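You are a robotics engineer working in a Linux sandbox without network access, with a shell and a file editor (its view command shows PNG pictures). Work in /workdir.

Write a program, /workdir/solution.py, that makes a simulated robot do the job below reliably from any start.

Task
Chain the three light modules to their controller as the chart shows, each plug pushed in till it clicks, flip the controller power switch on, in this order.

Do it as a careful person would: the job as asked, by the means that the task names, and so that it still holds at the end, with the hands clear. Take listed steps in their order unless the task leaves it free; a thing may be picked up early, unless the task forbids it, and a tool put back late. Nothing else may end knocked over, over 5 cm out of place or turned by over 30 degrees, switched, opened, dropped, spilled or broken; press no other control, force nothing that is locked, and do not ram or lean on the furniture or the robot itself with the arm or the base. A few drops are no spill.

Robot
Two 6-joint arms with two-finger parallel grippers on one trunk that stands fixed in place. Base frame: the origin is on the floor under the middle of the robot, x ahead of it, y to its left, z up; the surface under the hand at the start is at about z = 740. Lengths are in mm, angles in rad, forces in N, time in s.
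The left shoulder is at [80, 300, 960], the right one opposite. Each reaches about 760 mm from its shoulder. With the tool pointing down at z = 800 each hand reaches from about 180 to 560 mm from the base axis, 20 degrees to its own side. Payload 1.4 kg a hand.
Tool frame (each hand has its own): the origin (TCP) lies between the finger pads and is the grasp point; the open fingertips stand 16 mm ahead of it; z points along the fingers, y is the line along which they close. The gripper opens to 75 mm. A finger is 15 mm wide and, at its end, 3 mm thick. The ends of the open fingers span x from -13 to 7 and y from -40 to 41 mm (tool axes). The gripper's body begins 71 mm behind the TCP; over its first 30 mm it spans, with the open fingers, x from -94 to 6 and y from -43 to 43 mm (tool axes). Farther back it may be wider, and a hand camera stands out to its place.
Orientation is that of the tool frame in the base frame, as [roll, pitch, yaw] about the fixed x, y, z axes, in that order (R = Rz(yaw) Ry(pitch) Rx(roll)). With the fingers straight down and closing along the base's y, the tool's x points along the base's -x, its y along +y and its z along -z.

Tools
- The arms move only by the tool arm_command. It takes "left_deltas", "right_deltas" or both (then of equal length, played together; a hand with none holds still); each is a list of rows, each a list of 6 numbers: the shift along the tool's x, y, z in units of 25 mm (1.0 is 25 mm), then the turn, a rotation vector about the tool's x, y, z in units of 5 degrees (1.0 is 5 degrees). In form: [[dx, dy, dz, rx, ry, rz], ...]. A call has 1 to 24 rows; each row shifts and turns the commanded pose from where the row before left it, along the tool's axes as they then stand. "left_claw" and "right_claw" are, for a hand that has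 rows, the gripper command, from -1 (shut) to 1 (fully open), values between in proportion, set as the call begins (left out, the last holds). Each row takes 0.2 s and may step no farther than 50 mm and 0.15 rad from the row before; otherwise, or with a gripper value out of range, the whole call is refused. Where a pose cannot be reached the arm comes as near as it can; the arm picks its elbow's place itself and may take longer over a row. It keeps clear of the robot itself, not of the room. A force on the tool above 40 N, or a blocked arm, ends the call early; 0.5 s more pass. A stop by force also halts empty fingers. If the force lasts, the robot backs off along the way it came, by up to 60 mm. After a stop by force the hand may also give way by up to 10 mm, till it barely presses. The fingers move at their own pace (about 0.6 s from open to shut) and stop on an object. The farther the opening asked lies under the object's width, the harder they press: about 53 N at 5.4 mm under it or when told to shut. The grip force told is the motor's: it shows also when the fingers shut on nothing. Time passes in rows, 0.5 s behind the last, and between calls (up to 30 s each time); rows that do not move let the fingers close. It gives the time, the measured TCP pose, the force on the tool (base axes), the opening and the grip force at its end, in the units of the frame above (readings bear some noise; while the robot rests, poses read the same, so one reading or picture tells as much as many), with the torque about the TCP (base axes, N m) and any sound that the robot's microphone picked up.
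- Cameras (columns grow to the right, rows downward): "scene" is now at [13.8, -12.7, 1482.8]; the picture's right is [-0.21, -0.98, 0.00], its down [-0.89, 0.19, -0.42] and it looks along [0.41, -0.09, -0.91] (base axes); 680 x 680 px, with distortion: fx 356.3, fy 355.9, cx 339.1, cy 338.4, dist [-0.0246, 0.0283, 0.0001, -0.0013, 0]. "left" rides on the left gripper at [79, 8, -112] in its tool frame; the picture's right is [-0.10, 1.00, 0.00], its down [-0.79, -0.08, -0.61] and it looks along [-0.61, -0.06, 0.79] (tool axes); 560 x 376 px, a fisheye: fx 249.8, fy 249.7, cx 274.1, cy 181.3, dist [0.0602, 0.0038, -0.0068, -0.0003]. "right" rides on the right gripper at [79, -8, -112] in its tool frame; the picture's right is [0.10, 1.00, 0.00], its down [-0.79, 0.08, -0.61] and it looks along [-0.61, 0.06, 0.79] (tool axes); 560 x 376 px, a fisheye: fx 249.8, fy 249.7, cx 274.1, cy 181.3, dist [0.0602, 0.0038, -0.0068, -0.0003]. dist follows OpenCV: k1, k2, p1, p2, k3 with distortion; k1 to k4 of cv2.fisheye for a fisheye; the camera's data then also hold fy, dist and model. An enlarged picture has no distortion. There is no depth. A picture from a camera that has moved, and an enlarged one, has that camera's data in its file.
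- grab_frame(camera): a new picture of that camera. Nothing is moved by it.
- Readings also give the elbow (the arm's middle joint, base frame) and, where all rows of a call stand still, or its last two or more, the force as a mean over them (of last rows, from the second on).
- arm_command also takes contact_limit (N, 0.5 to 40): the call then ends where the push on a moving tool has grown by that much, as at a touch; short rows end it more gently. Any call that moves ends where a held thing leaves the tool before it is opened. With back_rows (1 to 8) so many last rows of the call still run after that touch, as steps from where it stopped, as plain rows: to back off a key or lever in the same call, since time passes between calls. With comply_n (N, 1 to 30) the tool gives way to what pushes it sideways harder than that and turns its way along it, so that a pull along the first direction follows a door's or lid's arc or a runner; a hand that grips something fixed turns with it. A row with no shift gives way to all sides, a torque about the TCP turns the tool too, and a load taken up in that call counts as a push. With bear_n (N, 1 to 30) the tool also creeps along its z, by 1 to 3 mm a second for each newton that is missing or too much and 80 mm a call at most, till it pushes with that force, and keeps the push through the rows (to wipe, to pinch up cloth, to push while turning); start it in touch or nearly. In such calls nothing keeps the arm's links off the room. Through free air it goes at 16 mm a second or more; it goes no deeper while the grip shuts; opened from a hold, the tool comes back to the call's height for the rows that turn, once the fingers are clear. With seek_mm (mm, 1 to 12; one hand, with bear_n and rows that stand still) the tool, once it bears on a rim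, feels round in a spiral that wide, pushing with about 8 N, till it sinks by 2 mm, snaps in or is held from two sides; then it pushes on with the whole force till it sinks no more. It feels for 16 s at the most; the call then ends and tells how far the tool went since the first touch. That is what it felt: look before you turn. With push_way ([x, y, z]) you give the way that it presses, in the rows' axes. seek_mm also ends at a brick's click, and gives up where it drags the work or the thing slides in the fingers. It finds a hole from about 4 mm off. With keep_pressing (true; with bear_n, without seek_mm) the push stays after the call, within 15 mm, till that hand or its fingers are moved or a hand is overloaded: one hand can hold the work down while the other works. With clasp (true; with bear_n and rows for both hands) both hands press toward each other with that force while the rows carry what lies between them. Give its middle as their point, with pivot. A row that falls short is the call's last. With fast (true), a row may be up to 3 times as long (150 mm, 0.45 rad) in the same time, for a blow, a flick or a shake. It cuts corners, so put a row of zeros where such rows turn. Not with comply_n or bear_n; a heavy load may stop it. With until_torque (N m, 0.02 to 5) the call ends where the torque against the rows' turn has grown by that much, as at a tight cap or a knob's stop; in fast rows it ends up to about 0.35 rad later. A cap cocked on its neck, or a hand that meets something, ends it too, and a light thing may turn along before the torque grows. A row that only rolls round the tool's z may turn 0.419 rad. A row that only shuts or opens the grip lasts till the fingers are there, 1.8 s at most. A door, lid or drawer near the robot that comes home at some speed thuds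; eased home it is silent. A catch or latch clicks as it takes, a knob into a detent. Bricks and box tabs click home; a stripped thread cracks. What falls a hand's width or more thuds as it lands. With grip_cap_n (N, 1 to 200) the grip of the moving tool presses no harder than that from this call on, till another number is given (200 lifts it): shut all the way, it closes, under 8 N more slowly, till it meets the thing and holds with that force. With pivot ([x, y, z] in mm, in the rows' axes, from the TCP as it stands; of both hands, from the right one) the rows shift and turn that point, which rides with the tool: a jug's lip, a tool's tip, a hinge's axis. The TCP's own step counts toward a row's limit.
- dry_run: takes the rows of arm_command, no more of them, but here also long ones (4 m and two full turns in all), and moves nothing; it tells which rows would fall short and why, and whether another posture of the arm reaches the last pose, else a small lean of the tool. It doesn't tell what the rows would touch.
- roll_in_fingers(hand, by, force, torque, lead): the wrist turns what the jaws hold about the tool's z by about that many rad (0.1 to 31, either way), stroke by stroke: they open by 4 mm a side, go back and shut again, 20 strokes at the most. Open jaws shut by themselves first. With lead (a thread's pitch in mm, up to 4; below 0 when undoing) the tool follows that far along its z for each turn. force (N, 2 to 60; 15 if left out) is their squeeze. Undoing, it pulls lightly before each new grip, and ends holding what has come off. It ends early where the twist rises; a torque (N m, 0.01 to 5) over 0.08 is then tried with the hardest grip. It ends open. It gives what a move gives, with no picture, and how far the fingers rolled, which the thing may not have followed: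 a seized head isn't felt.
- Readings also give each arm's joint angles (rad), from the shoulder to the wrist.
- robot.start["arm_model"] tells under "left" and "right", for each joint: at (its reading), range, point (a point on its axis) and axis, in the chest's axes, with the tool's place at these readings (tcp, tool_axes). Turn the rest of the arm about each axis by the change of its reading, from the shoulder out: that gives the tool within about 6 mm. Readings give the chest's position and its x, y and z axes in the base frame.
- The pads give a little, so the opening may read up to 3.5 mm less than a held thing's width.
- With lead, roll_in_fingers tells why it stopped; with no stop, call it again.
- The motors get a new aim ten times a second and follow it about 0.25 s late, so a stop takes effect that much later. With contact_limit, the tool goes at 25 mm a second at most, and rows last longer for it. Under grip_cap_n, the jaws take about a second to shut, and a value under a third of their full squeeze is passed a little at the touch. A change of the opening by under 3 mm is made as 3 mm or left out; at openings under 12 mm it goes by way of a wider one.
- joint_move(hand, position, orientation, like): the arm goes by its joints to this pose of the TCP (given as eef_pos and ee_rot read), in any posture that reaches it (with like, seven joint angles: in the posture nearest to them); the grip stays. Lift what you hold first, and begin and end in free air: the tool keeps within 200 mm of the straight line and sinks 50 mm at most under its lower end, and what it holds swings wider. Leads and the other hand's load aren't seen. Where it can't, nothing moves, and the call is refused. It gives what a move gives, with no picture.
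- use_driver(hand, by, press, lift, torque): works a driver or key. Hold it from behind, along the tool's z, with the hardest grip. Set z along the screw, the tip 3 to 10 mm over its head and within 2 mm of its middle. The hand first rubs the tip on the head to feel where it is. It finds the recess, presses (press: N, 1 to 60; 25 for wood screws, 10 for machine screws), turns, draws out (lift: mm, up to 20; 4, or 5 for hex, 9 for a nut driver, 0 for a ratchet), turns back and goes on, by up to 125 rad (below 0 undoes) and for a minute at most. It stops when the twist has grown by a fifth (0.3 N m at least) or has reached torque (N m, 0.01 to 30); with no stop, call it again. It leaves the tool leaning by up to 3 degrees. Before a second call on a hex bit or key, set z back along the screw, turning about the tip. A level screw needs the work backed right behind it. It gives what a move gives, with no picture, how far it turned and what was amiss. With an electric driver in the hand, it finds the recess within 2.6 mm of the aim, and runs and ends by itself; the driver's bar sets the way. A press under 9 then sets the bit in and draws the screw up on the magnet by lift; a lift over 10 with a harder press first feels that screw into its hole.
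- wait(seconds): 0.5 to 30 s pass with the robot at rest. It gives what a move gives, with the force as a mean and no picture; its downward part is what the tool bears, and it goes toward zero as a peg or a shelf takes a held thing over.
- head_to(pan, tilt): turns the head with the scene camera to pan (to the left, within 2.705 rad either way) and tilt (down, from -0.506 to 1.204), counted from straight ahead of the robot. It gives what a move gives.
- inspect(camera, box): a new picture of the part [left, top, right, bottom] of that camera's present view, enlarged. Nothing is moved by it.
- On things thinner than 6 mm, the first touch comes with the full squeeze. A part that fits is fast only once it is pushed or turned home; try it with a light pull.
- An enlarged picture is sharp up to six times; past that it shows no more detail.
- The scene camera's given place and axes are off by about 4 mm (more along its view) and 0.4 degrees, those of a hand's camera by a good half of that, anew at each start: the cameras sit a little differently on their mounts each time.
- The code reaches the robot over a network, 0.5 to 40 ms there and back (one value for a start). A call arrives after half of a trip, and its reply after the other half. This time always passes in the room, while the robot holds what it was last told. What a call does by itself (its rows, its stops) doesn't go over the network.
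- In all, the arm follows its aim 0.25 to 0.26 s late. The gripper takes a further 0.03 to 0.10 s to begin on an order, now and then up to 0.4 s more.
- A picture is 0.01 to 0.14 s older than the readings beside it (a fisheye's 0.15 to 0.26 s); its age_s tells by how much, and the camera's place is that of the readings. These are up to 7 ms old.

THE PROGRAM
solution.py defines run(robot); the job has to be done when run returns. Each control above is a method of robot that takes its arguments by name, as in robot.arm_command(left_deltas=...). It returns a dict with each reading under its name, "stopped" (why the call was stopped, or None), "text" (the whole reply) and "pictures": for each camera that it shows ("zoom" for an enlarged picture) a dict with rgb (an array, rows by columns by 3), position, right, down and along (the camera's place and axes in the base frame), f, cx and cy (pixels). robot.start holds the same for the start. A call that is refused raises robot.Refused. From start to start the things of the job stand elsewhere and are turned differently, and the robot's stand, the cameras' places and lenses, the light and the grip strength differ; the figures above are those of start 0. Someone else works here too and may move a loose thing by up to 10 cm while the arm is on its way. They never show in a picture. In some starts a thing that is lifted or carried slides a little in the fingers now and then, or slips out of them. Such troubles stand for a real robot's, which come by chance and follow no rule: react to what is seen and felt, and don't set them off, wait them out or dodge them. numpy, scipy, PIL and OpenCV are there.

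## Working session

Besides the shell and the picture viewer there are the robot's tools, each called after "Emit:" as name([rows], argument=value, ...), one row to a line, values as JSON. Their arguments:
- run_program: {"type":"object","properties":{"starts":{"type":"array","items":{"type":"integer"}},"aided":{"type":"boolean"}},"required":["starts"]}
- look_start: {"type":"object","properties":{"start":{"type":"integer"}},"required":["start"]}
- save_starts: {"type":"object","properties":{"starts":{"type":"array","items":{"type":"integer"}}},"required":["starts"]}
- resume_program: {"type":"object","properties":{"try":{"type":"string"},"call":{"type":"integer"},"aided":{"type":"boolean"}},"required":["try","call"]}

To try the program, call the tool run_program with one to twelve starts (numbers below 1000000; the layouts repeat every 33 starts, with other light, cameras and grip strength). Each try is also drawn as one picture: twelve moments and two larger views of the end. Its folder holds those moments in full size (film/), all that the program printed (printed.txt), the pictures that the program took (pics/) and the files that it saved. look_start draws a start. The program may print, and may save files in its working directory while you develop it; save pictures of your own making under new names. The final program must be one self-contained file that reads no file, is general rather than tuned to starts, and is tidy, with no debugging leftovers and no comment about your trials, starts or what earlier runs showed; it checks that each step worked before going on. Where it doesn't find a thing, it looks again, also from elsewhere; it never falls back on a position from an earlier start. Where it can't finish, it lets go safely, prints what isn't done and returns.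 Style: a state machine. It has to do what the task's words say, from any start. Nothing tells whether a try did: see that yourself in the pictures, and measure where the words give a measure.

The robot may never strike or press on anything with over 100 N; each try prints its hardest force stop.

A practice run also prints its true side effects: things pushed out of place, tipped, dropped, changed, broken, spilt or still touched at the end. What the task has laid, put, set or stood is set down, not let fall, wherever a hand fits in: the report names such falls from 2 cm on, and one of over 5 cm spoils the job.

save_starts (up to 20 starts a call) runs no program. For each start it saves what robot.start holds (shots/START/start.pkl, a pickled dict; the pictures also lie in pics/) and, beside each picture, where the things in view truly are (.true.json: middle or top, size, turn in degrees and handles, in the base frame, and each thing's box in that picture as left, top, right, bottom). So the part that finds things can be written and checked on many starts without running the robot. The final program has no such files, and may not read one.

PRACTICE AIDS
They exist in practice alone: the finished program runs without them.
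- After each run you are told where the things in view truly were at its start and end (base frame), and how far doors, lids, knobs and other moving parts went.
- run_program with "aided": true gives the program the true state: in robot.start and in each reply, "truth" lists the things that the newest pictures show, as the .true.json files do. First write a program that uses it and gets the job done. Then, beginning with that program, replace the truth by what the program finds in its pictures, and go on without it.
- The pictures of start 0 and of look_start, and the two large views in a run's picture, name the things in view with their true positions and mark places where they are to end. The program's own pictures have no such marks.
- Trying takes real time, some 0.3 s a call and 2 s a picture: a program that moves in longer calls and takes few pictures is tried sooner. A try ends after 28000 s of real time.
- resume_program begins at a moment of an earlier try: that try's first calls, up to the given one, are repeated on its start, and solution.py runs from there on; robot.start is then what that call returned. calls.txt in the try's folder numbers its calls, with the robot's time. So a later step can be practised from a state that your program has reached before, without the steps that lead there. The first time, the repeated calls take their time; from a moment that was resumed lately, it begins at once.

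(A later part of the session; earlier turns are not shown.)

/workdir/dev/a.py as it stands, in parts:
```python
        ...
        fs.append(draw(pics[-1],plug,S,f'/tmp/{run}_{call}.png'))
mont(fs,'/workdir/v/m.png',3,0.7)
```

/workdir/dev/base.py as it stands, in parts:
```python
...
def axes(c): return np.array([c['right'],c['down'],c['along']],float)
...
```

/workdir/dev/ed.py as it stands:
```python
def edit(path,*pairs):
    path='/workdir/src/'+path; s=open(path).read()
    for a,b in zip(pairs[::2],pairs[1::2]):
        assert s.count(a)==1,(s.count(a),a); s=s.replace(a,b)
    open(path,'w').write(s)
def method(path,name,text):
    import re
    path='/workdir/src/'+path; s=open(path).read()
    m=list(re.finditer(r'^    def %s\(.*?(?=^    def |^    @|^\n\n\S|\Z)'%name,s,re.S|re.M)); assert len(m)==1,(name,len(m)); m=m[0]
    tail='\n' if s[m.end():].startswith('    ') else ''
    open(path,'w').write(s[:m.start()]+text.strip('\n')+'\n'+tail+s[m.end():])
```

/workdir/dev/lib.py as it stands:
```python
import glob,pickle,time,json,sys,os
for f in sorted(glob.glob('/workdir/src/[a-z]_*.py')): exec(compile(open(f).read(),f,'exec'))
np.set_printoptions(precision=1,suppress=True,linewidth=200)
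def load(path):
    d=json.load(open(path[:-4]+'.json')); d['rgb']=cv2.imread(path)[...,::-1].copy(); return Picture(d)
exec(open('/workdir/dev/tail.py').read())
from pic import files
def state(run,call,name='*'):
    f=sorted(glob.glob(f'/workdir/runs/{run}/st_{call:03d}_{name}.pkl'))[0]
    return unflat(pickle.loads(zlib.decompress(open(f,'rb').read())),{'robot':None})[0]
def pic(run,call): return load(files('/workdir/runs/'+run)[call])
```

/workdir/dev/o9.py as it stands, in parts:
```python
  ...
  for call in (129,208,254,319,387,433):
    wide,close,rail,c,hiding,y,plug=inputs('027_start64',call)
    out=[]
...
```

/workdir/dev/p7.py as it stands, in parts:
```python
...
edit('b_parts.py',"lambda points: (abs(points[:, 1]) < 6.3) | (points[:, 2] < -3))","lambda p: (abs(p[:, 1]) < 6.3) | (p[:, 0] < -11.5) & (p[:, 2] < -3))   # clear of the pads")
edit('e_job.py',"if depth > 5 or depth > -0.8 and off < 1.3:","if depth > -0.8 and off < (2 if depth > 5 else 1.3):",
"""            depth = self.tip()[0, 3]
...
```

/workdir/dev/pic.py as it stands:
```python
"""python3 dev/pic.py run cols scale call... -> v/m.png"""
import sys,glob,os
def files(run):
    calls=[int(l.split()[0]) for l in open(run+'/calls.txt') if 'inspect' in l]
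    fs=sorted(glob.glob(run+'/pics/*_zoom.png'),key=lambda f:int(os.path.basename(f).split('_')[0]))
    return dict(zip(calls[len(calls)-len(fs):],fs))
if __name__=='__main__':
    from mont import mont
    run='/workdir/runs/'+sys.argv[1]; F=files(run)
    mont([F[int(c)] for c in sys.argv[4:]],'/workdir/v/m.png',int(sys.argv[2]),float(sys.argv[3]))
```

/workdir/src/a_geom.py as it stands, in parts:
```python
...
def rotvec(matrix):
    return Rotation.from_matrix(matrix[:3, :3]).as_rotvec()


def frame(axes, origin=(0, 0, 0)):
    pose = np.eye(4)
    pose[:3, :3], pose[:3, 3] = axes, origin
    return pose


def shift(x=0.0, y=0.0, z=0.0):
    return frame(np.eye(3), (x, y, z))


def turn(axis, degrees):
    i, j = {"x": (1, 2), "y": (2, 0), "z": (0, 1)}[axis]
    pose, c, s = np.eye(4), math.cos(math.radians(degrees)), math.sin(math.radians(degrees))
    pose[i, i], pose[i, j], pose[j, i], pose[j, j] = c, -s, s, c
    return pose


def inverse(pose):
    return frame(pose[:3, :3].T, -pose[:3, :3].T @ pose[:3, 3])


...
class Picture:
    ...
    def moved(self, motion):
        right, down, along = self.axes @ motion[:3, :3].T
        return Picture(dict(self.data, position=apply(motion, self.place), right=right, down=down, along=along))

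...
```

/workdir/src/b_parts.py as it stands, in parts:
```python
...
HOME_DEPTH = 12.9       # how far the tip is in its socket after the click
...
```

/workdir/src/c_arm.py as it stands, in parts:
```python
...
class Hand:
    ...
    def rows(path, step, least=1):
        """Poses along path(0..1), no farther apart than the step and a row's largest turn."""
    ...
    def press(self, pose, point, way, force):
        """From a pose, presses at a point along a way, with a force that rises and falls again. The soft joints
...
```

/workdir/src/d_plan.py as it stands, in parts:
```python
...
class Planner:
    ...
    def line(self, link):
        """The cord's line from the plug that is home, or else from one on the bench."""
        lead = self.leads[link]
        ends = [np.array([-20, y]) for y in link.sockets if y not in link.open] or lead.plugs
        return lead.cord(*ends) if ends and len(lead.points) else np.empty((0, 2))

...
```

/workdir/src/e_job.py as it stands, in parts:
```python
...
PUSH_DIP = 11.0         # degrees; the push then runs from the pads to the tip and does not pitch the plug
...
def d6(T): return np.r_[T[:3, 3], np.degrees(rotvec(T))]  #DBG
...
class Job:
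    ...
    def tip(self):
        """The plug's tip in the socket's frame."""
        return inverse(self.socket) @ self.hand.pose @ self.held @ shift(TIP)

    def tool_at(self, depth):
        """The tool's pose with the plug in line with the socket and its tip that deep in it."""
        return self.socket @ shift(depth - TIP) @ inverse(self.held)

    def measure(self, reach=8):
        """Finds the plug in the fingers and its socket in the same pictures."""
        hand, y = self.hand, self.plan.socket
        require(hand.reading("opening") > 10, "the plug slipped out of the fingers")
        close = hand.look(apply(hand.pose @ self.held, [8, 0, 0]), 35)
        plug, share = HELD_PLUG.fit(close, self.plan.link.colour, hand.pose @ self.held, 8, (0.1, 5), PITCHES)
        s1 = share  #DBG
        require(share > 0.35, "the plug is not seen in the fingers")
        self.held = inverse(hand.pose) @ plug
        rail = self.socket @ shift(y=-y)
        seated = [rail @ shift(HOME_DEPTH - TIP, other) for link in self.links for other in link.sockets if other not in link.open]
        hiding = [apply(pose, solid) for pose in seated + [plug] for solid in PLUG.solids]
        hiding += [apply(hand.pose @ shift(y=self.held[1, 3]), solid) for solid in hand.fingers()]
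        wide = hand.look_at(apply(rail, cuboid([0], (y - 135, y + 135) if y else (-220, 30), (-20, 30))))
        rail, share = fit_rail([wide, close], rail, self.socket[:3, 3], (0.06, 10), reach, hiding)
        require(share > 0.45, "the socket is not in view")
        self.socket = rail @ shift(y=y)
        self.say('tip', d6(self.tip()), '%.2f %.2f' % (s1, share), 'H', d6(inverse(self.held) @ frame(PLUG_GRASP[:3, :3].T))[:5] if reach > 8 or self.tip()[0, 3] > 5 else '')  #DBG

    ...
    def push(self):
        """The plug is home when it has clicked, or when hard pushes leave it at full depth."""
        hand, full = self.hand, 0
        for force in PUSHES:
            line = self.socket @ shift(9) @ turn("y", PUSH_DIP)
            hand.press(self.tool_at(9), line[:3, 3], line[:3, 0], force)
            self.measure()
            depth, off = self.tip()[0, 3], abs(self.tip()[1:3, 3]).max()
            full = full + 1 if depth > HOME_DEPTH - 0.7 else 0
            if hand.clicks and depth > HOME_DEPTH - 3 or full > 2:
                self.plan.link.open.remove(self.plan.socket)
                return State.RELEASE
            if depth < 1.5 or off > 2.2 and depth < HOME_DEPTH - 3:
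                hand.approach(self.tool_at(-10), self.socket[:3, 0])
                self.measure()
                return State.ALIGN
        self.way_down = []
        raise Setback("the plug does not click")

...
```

View /workdir/v/m1.png

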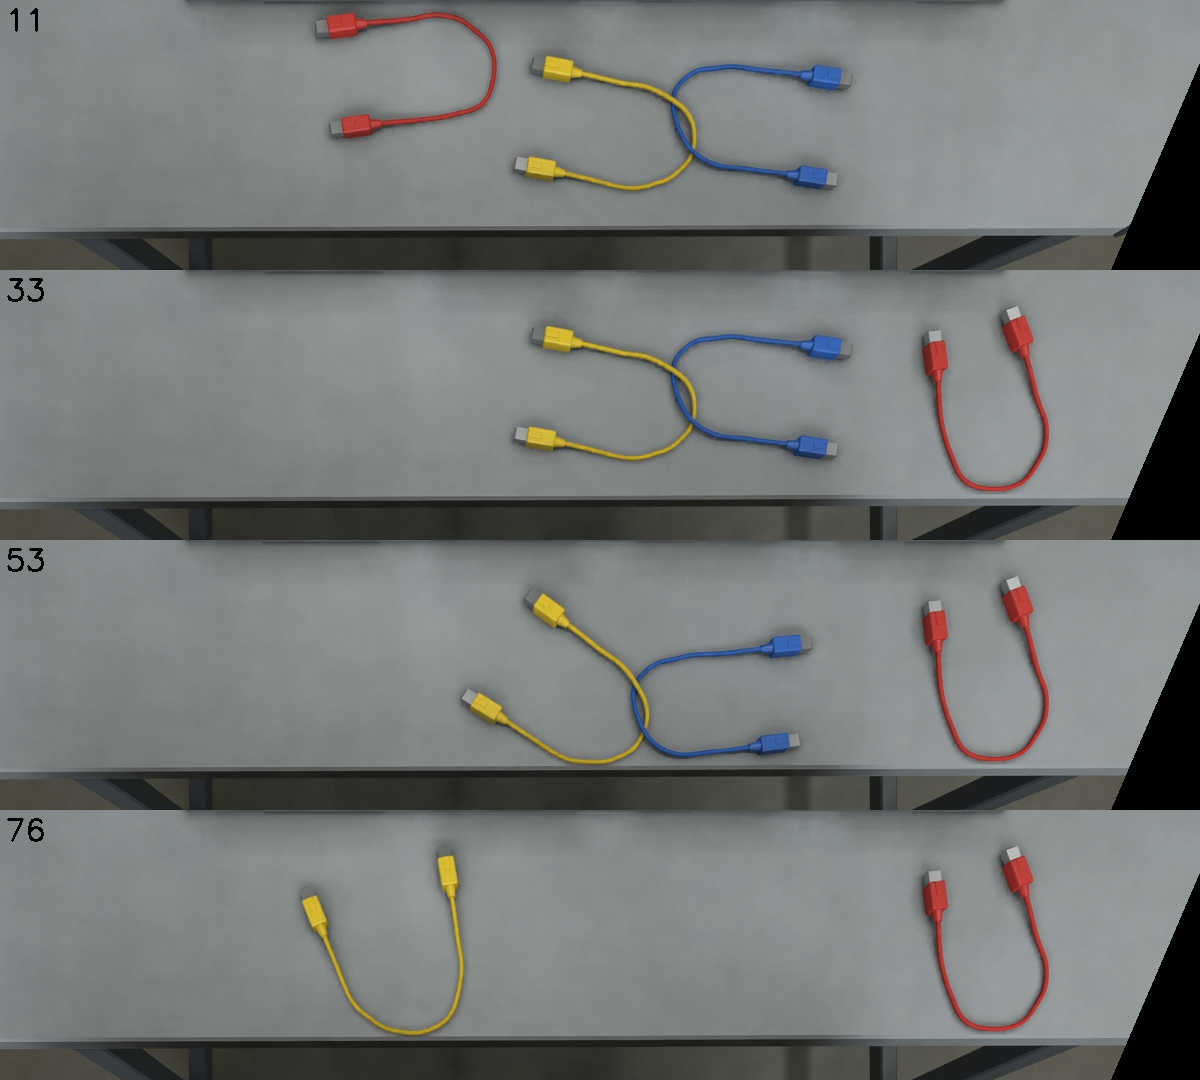

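View /workdir/v/m2.png

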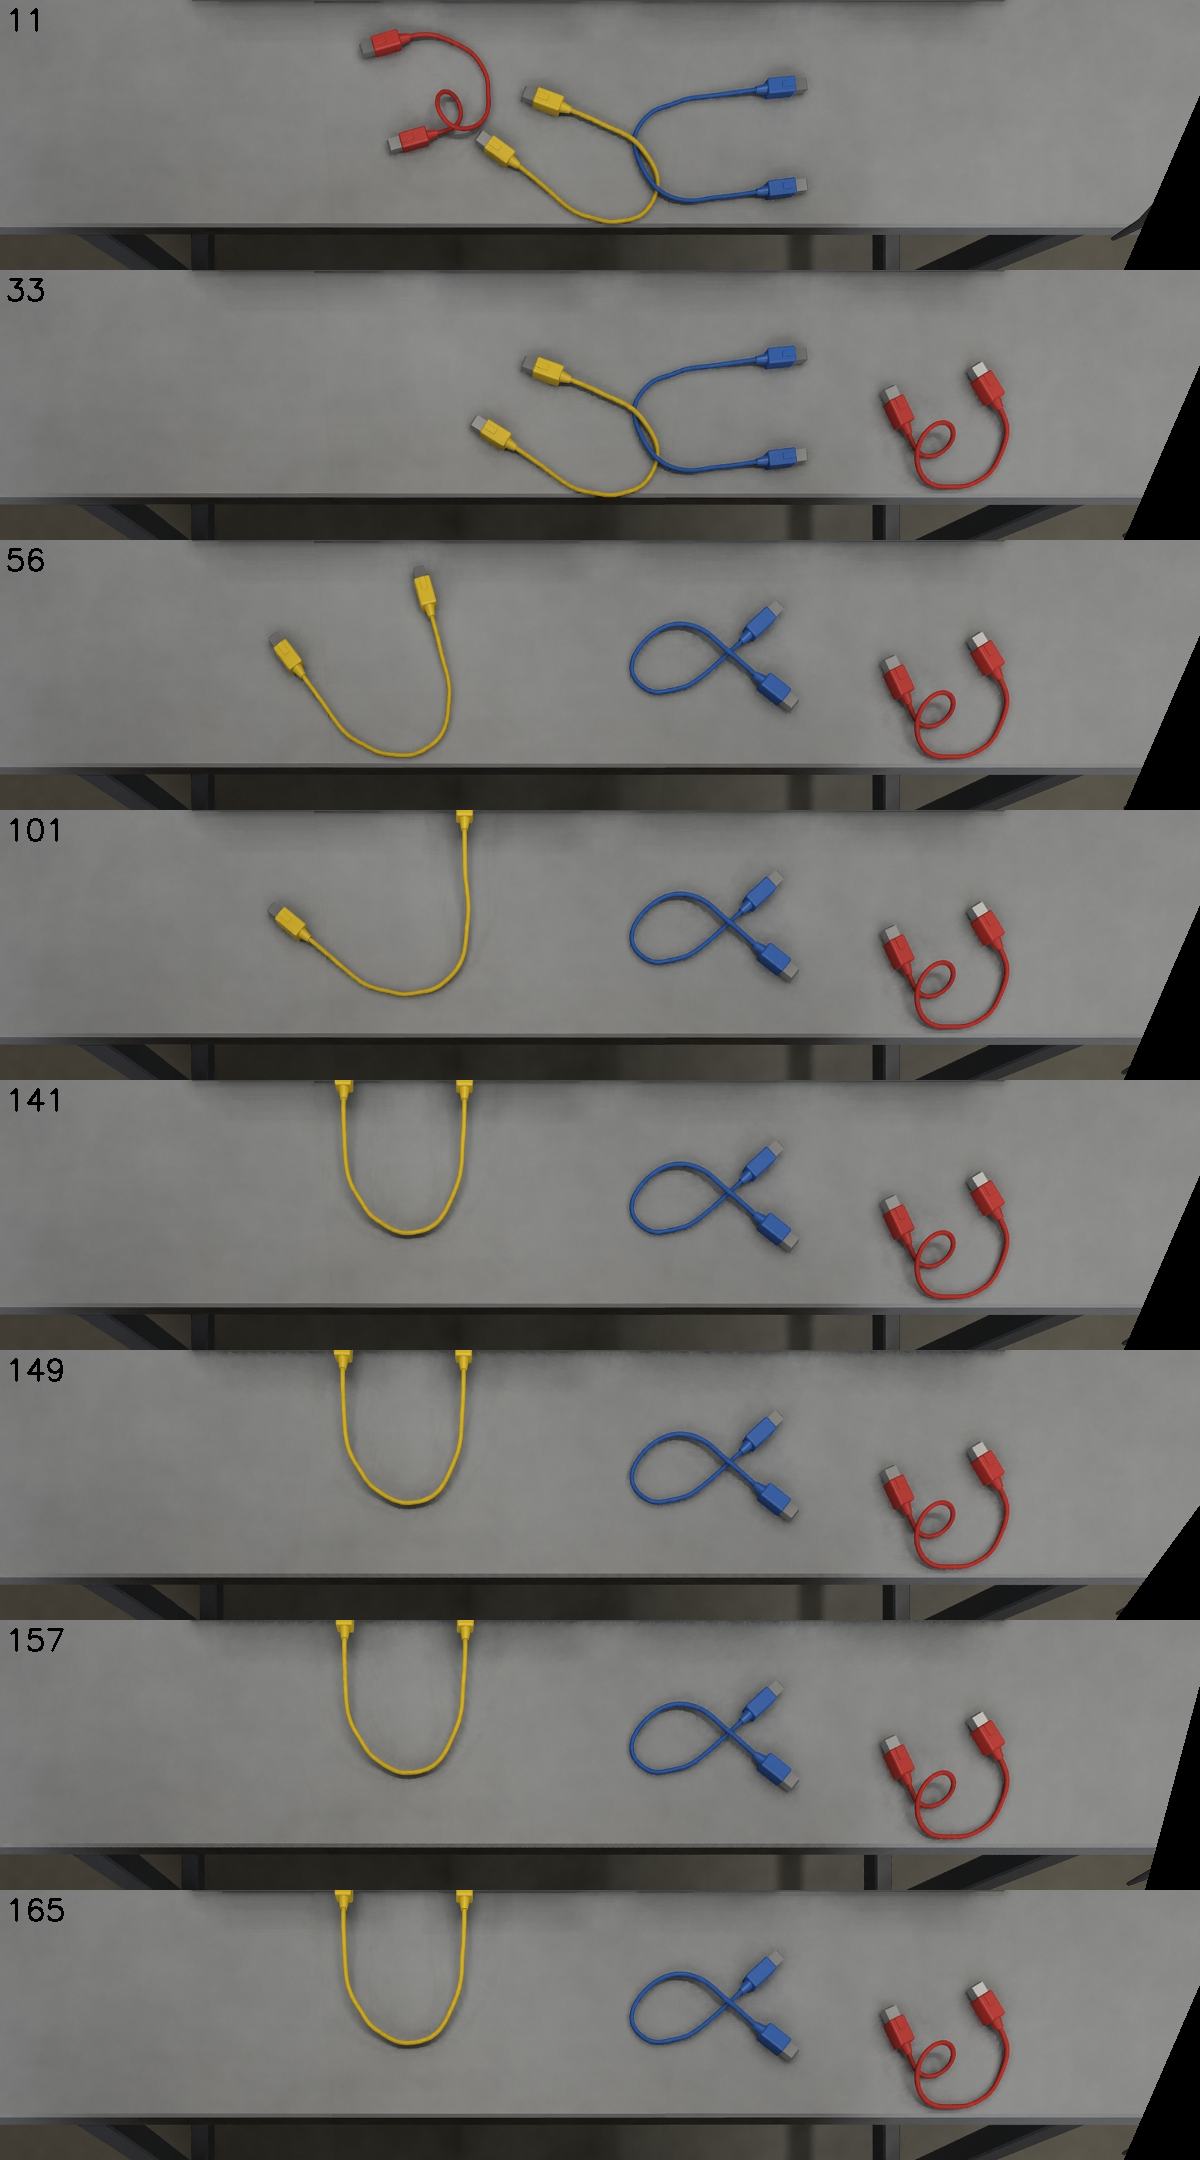

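```bash
cd /workdir/dev && for r in ../runs/*; do [ -f $r/top.png ] && echo -n "$(basename $r) "; done; echo; python3 - <<'E'
import cv2,numpy as np,os
ims=[]
for r in ['026_start13','027_start50','027_start54','027_start64','027_start65','026_start2','031_start105','033_start138']:
    im=cv2.imread(f'/workdir/runs/{r}/top.png')
    n=im.shape[0]//270
    row=[im[i*270:(i+1)*270,300:950] for i in (0,1,2)]
    row=np.hstack(row); cv2.putText(row,r,(5,260),0,0.8,(255,255,255),2); ims.append(row)
cv2.imwrite('/workdir/v/m.png',np.vstack(ims))
E
cat x32.py; cat tail.py; cat ../mk; ls ../shots | head -50 | tr '\n' ' '
```

```text
016_start0 016_start21 017_start0 017_start19 017_start30 018_start0 018_start19 018_start30 020_start0 020_start19 020_start30 021_start0 026_start0 026_start13 026_start2 026_start26 026_start4 026_start8 027_start2 027_start4 027_start50 027_start54 027_start64 027_start65 029_start2 031_start100 031_start102 031_start104 031_start105 031_start122 031_start123 031_start127 031_start128 033_start103 033_start108 033_start110 033_start112 033_start114 033_start138 
def experiment(job):
    self=job
    hand, carry = self.hand, self.plan
    def z(): self.zoom(apply(self.bench, cuboid((-330,30),(-260,120),(0,150))))
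    hand.line(*carry.lift, step=15)
    hand.line(*carry.transit, step=20); z()
    for p in carry.lay: hand.line(p, step=14); z()
    hand.set_opening(CORD_OPENING); z()
    self.let_go(CORD_OPENING); z()


TOPS = []
import pickle, zlib, io, base64
class Counter:
    def __init__(s, r): s.r, s.calls, s.start, s.Refused = r, 0, r.start, r.Refused
    def __getattr__(s, n):
        def f(**k):
            s.calls += 1
            return getattr(s.r, n)(**k)
        return f
def flat(o, memo):
    """objects -> plain data"""
    if isinstance(o, Counter): return ('@robot',)
    if isinstance(o, np.ndarray) and o.dtype == np.uint8 and o.size > 9999: return ('@img', o.shape)
    if isinstance(o, State): return ('@state', o.name)
    if isinstance(o, itertools.cycle): return ('@cycle',)
    if type(o).__name__ in globals() and hasattr(o, '__dict__'):
        if id(o) in memo: return ('@ref', id(o))
        memo[id(o)] = 1
        return ('@obj', id(o), type(o).__name__, flat(o.__dict__, memo))
    if isinstance(o, dict): return ('@dict', [(flat(k, memo), flat(v, memo)) for k, v in o.items() if k != 'truth'])
    if isinstance(o, list): return [flat(v, memo) for v in o]
    if isinstance(o, tuple): return ('@tuple', [flat(v, memo) for v in o])
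    return o
def unflat(o, memo):
    if isinstance(o, list): return [unflat(v, memo) for v in o]
    if not isinstance(o, tuple): return o
    k = o[0]
    if k == '@robot': return memo['robot']
    if k == '@img': return np.zeros(o[1], np.uint8)
    if k == '@state': return State[o[1]]
    if k == '@cycle': return itertools.cycle(VIEWPOINTS)
    if k == '@ref': return memo[o[1]]
    if k == '@dict': return {unflat(a, memo): unflat(b, memo) for a, b in o[1]}
    if k == '@tuple': return tuple(unflat(o[1], memo))
    memo[o[1]] = x = object.__new__(globals()[o[2]]); x.__dict__.update(unflat(o[3], memo)); return x
def dump(job, state):
    if state.name in 'SURVEY SWITCH RECOVER ORIENT': print(state.name, job.robot.calls)
    open('st_%03d_%s.pkl' % (job.robot.calls, state.name), 'wb').write(zlib.compress(pickle.dumps(flat([job, state], {}))))
RESUME = None
def experiment(job): job.work()
def run(robot):
    robot = Counter(robot)
    try:
        if RESUME:
            robot.calls = RESUME[0]
            job, state = unflat(pickle.loads(zlib.decompress(base64.b64decode(RESUME[1]))), {'robot': robot}); job.resumed = state
        else: job = Job(robot)
        experiment(job)
    except Exception:
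        import traceback; print('CRASH', traceback.format_exc())
    print(' ' * 3000)
#!/bin/bash
# ./mk = debug build; ./mk final; ./mk exp FILE; ./mk resume RUN CALL [FILE]
cd /workdir
if [ "$1" = final ]; then cat src/*.py | grep -v '#DBG$' > /tmp/s.py; python3 dev/tidy.py /tmp/s.py > solution.py
else cat src/*.py dev/tail.py > solution.py
  if [ "$1" = exp ]; then cat $2 >> solution.py; fi
  if [ "$1" = resume ]; then f=$(ls -t runs/$2/st_$(printf %03d $3)_*.pkl | head -1); echo $f; echo "RESUME = ($3, '$(base64 -w0 $f)')" >> solution.py; [ -n "$4" ] && cat $4 >> solution.py; fi
fi
python3 -c "import ast;ast.parse(open('solution.py').read())" && wc -l solution.py
0 1 10 11 12 13 14 15 16 17 18 19 2 20 21 22 23 24 25 26 27 28 29 3 30 31 32 4 5 6 7 8 9 
```

View /workdir/v/m.png

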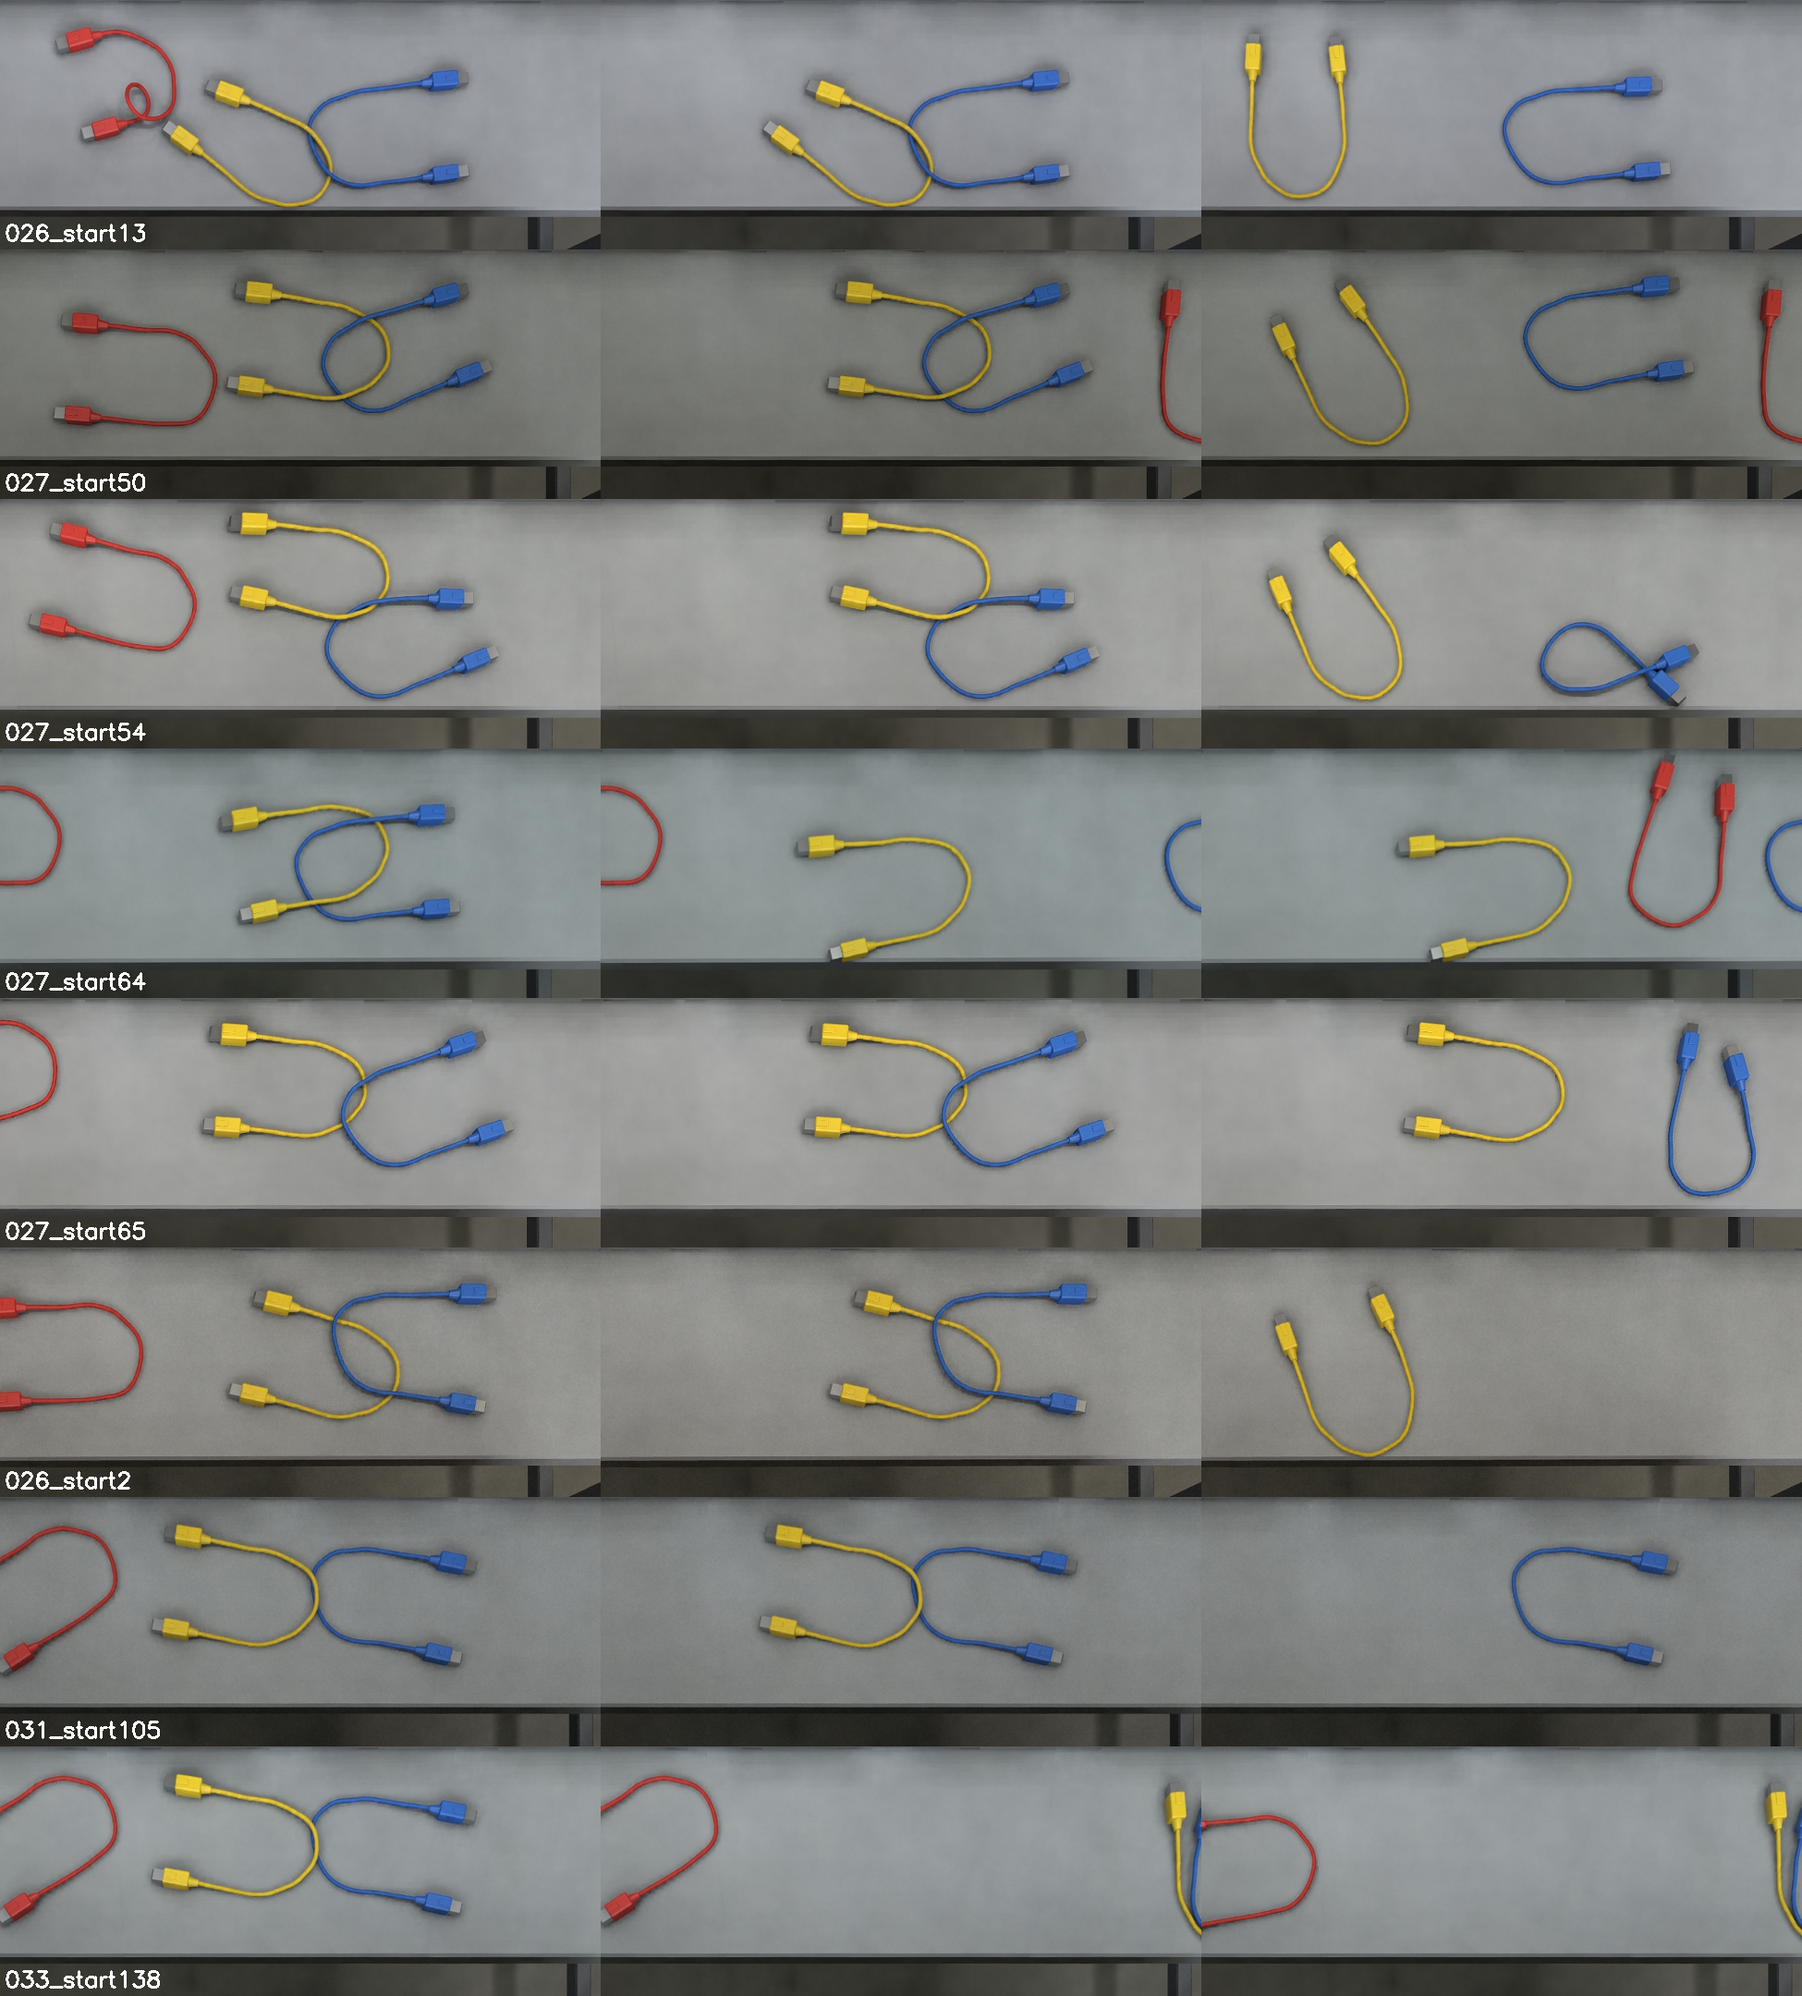

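```bash
cd /workdir/dev
sed -n 138,153p ../runs/033_start114/calls.txt | cut -c1-160; python3 pic.py 033_start114 4 0.6 142 143 145 146 148 149 151 152; grep -h "tip \[" ../runs/03[13]_*/printed.txt | awk '{gsub(/[\[\]]/," "); if ($2>14.2 || ($2>6 && ($3>1.2||$3<-1.2||$4>1.2||$4<-1.2))) print}' | cut -c1-150
```

```text
138 201.5 s arm_command
139 201.5 s inspect
140 201.6 s inspect
141 205.1 s arm_command
142 205.1 s inspect
143 205.2 s inspect
144 208.6 s arm_command
145 208.6 s inspect
146 208.7 s inspect
147 211.2 s arm_command
148 211.2 s inspect
149 211.3 s inspect
150 214.0 s arm_command
151 214.0 s inspect
152 214.1 s inspect
153 215.0 s arm_command
   tip  15.3  1.7 -0.3 -0.2  0.7  0.2  0.85 0.80 H  -13.1   1.8  10.    0.3  -1.2  | #125 op15.1 stopped in row 10 (right hand): the arm was blocked; 
   tip  15.7 -4.  -1.5 -0.4 -0.4 -1.1  0.99 0.74 H  -8.7  0.9 11.5  0.  -0.3  | #185 op15.0  
   tip  16.1 -3.8 -1.3 -0.3 -1.2 -0.3  1.00 0.75 H  -8.8  1.1 11.1 -0.1 -0.4  | #188 op15.0  
   tip  15.1  0.1  1.9 -0.4 -2.7 -0.2  0.97 0.80 H  -11.1  -0.8   8.6  -0.2   0.3  | #248 op15.0 stopped in row 10 (right hand): the arm was blocked; 
   tip  21.  -4.1 -1.1 -0.5 -0.6 -1.   0.99 0.76 H  -9.3  1.2 10.1  0.1 -0.   | #133 op15.2  heard: snap
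   tip  15.5 -4.  -1.4 -0.2  0.3 -1.3  0.97 0.77 H  -10.   -1.5  10.5   0.5   0.1  | #106 op15.1  
   tip  17.1 -4.  -1.5 -1.  -0.7 -0.4  0.98 0.76 H  -9.8 -1.4 10.7  0.5  0.   | #109 op15.1  
   tip  14.8 -0.2  0.2 -1.6 -2.  -0.2  1.00 0.86 H  -10.   -1.1  10.2  -0.6  -1.4  | #115 op15.1 stopped in row 10 (left hand): the arm was blocked; t
   tip  11.1  1.5 -0.4 -0.6 -0.1 -0.4  0.99 0.80 H  -10.9  -2.7   9.5  -0.1   0.1  | #365 op15.0  
   tip  13.5 -1.3  0.3  1.2 -0.8  0.1  1.00 0.80 H  -9.8 -0.1  9.6 -0.3 -0.6  | #211 op14.9  heard: snap
   tip  15.8 -4.  -1.4 -0.5  0.2 -1.1  1.00 0.74 H  -9.  -0.8 12.   0.2 -0.4  | #125 op15.0  
   tip  18.3 -3.7 -1.  -0.9 -0.8  0.1  0.99 0.75 H  -8.6 -1.3 11.6  0.1 -0.3  | #128 op15.0  
   tip  14.9 -0.5  0.6 -2.5 -0.1 -0.7  0.97 0.81 H  -8.7 -1.5 12.5 -0.5 -2.8  | #134 op15.2 stopped in row 9 (left hand): the arm was blocked; the  he
   tip  17.6 -4.  -1.4 -0.6  0.3 -0.9  0.96 0.75 H  -9.3  0.2 10.7  0.3 -0.2  | #146 op15.1  
   tip  18.5 -4.1 -1.1 -1.5 -0.6  0.1  0.99 0.77 H  -9.2  0.  11.   0.2 -0.4  | #149 op15.1 stopped in row 11 (left hand): the arm was blocked; the 
   tip  21.9 -4.6 -1.  -2.6  0.1 -1.5  1.00 0.74 H  -9.4  0.1 10.8 -0.2 -2.7  | #152 op15.1 stopped in row 10 (left hand): the arm was blocked; the he
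```

View /workdir/v/m.png

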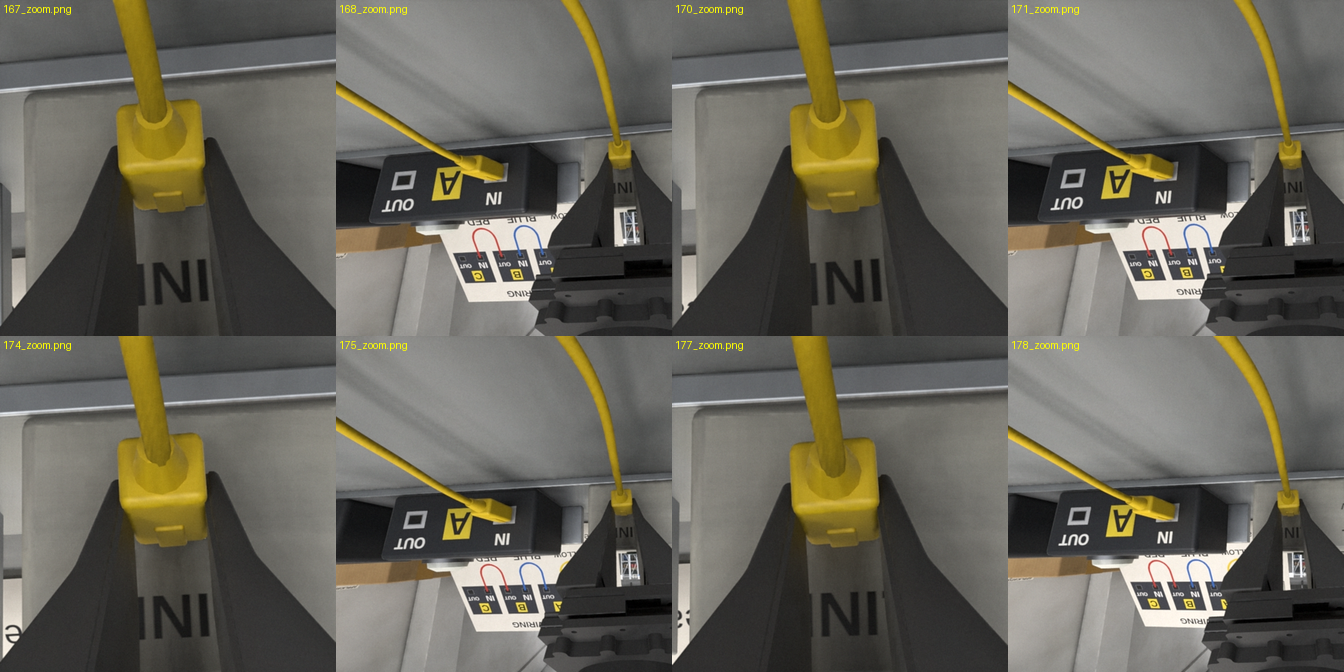

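```bash
cd /workdir/dev && ls ../runs/033_start114/pics | sed -n 330,352p; cat ../runs/033_start114/pics/170_zoom.json; grep -l "measure" *.py; sed -n 1,40p o11.py
```

```text
341_zoom.png
342_zoom.json
342_zoom.png
343_zoom.json
343_zoom.png
344_zoom.json
344_zoom.png
{"position": [343.5, 109.4, 827.8], "right": [0.0596, 0.9982, 0.0134], "down": [0.1818, -0.0241, 0.9831], "along": [0.9815, -0.0561, -0.1828], "f": 1219.0, "cx": 280.4, "cy": 376.9, "age_s": 0.241}p6.py
x1.py
x2.py
exec(open('lib.py').read())
cases=[]
for d in sorted(glob.glob('/workdir/runs/02[679]_start*')):
    run=os.path.basename(d); F=files(d)
    al=sorted(int(os.path.basename(f)[3:6]) for f in glob.glob(d+'/st_*_ALIGN.pkl'))
    pk=sorted(int(os.path.basename(f)[3:6]) for f in glob.glob(d+'/st_*_PICK.pkl'))
    for f in sorted(glob.glob(d+'/st_*_RELEASE.pkl')):
        call=int(os.path.basename(f)[3:6]); job=state(run,call,'RELEASE')
        p0=max(c for c in pk if c<call); a0=min(c for c in al if c>p0)
        calls=[c for c in F if a0-1<=c<call and c+1 in F]
        cases.append((run,call,job,[load(F[c]) for c in calls]))
def test(name,shape,spread=(0.1,5)):
    out=[]
    for run,call,job,pics in cases:
        cam=lambda p:frame(np.eye(3),p.place)@frame(p.axes.T)
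        truth=job.socket@shift(HOME_DEPTH-TIP)
        tool_in=lambda p:None
        last=pics[-1]; held=inverse(PLUG_GRASP); ds=[];sh=[]
        for p in pics:
            place=job.hand.camera
            # hand pose from the picture's place: zoom axes differ, so fit in the tool frame through the last picture
            ds.append(p)
        plug=job.hand.pose@inverse(PLUG_GRASP)
        for k in range(3): plug,share=shape.fit(last,job.plan.link.colour,plug,8,spread,PITCHES)
        t=d6(inverse(job.socket)@plug@shift(TIP)); out.append(np.r_[t,share])
    out=np.array(out); print(name,'mean',out.mean(0).round(2).tolist(),'sd',out.std(0).round(2).tolist(),'range',out[:,0].min().round(1),out[:,0].max().round(1))
    return out
if __name__=='__main__':
    print(len(cases))
    S=[BODY,BOOT,LATCH]
    a=test('old',HELD_PLUG)
    b=test('rear',Shape(S,[CORD_END],lambda p:(abs(p[:,1])<6.3)|(p[:,2]<-3)&(p[:,0]<-11.5)))
    c=test('rear4',Shape(S,[CORD_END],lambda p:(abs(p[:,1])<6.3)|(p[:,2]<-4.5)&(p[:,0]<-11.5)))
    d=test('none',Shape(S,[CORD_END],lambda p:(abs(p[:,1])<7.3)))
    e=test('all',PLUG)
    print(np.c_[a[:,0],b[:,0],c[:,0],d[:,0],e[:,0]].T)
```

```bash
cd /workdir/dev && cat > t14.py <<'E'
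exec(open('lib.py').read())
job=state('033_start114',152,'RELEASE')
c=job.hand.camera.moved(job.hand.pose)
for k in (151,152):
    p=pic('033_start114',k); print(p.place-c.place,np.degrees(rotvec(p.axes@c.axes.T)),p.centre,p.size,p.focal)
E
python3 t14.py; ls ../runs/033_start114/pics | grep -v zoom | head -20
```

```text
[-0.  -0.5 -0.7] [-0.  -0.1 -0. ] [280.4 380.1] [560 560] [1224.2 1224.2]
[-0.1 -0.6 -0.9] [-0.  -0.  -0.1] [469.5 307.4] [560 560] [300.8 300.8]
000_left.json
000_left.png
000_right.json
000_right.png
000_scene.json
000_scene.png
005_scene.json
005_scene.png
290_scene.json
290_scene.png
298_scene.json
298_scene.png
306_scene.json
306_scene.png
314_scene.json
314_scene.png
322_scene.json
322_scene.png
330_scene.json
330_scene.png
```

```bash
cd /workdir/dev && python3 - <<'E'
from ed import *
edit('e_job.py','''    def measure(self, reach=8):
        """Finds the plug in the fingers and its socket in the same pictures."""
''','''    def measure(self, reach=8, entered=False):
        """Finds the plug in the fingers and its socket in the same pictures. A socket that the tip has entered is sought
        in line with it, as the arm's readings stray when it pushes."""
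''','''        rail = self.socket @ shift(y=-y)
''','''        if entered:
            self.socket = self.socket @ shift(*self.tip()[:3, 3] - [np.clip(self.tip()[0, 3], 0, HOME_DEPTH), 0, 0])
        rail = self.socket @ shift(y=-y)
''','''            line = self.socket @ shift(9) @ turn("y", PUSH_DIP)
            hand.press(self.tool_at(9), line[:3, 3], line[:3, 0], force)
            self.measure()
''','''            line, entered = self.socket @ shift(9) @ turn("y", PUSH_DIP), self.tip()[0, 3] > 1.5
            hand.press(self.tool_at(9), line[:3, 3], line[:3, 0], force)
            self.measure(entered=entered)
''')
E
cat > o14.py <<'E'
"""replay the measurements after pushes"""
exec(open('lib.py').read())
from multiprocessing import Pool
def one(a):
    run,c0,c1=a; out=[]
    F=files('/workdir/runs/'+run); calls=[c for c in F if c0<c<c1 and c+1 in F]
    for mode in (0,1):
        job=state(run,c0,'PUSH'); h=job.hand; job.say=lambda *a:None; rows=[]
        for c in calls:
            close,wide=load(F[c]),load(F[c+1])
            cam=lambda p:frame(Rotation.from_matrix(p.axes.T).as_matrix(),p.place)
            entered=job.tip()[0,3]>1.5
            T=cam(close)@inverse(cam(h.camera))
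            h.reply=dict(h.reply); h.reply[h.side+'_eef_pos']=T[:3,3]; h.reply[h.side+'_ee_rot']=Rotation.from_matrix(T[:3,:3]).as_euler('xyz')
            h.look=lambda *a:close; h.look_at=lambda *a:wide
            try: job.measure(entered=entered and mode==1); rows.append(d6(job.tip())[:3])
            except Setback as e: rows.append(np.full(3,np.nan))
        out.append(np.array(rows))
    return run,c0,job.plan.socket,out
cases=[]
for d in sorted(glob.glob('/workdir/runs/03[13]_start*')):
    st=sorted((int(os.path.basename(f)[3:6]),os.path.basename(f)[7:-4]) for f in glob.glob(d+'/st_*.pkl'))
    cases+=[(os.path.basename(d),a[0],b[0]) for a,b in zip(st,st[1:]) if a[1]=='PUSH']
with Pool(os.cpu_count()) as p:
    for run,c0,y,(a,b) in p.imap(one,cases):
        if len(a) and (not abs(a-b).max()<0.7 or b[:,0].max()>14.5 or abs(b[:,1:]).max()>1.3): print(run,c0,y,'\n  old',a.round(1).tolist(),'\n  new',b.round(1).tolist())
print(len(cases))
E
nproc; time OMP_NUM_THREADS=1 python3 o14.py
```

```text
2
031_start100 116 -515 
  old [[9.2, 0.3, -0.1], [10.0, 0.4, -0.0], [15.4, 1.7, -0.4]] 
  new [[9.2, 0.3, -0.1], [10.0, 0.4, -0.0], [15.4, 1.7, -0.4]]
031_start100 182 0 
  old [[15.7, -4.0, -1.5], [16.1, -3.8, -1.3], [6.7, 0.0, 0.1], [12.5, 0.2, 0.2]] 
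  new [[8.5, 0.1, -0.1], [8.9, 0.3, 0.0], [6.7, 0.0, 0.1], [12.5, 0.2, 0.2]]
031_start104 239 -515 
  old [[8.4, -0.1, -0.0], [9.5, -0.1, -0.0], [15.1, 0.1, 1.9]] 
  new [[8.4, -0.1, -0.0], [9.6, -0.1, -0.0], [15.1, 0.0, 1.9]]
031_start123 127 0 
  old [[11.1, 0.0, -0.5], [21.0, -4.1, -1.1]] 
  new [[11.1, 0.0, -0.5], [14.0, 0.1, -0.1]]
031_start127 103 0 
  old [[15.5, -4.0, -1.4], [17.1, -4.0, -1.5], [11.1, 0.1, -0.2], [14.8, -0.2, 0.2]] 
  new [[8.3, 0.1, 0.1], [10.0, 0.0, -0.1], [11.1, 0.1, -0.2], [14.8, -0.2, 0.2]]
033_start108 359 -515 
  old [[8.5, 0.1, -0.1], [11.1, 1.5, -0.4], [13.5, 0.2, 0.3]] 
  new [[8.5, 0.1, -0.1], [11.1, 1.5, -0.4], [13.4, 0.2, 0.2]]
033_start110 205 -205 
  old [[8.2, -0.1, 0.1], [13.5, -1.3, 0.3]] 
  new [[8.2, -0.1, 0.1], [13.5, -1.3, 0.3]]
033_start112 122 0 
  old [[15.8, -4.0, -1.4], [18.3, -3.7, -1.0], [11.5, 0.0, -0.2], [14.9, -0.5, 0.6]] 
  new [[8.7, 0.1, 0.0], [11.3, 0.3, 0.0], [11.5, 0.0, -0.2], [14.9, -0.5, 0.6]]
033_start114 140 0 
  old [[8.7, 0.2, -0.2], [17.7, -4.1, -1.4], [18.5, -4.1, -1.1], [21.9, -4.6, -1.0]] 
  new [[8.8, 0.2, -0.2], [10.6, 0.1, -0.2], [11.4, -0.0, -0.1], [14.7, -0.3, -0.2]]
76
real	0m19.471s
user	0m34.984s
sys	0m2.413s
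```

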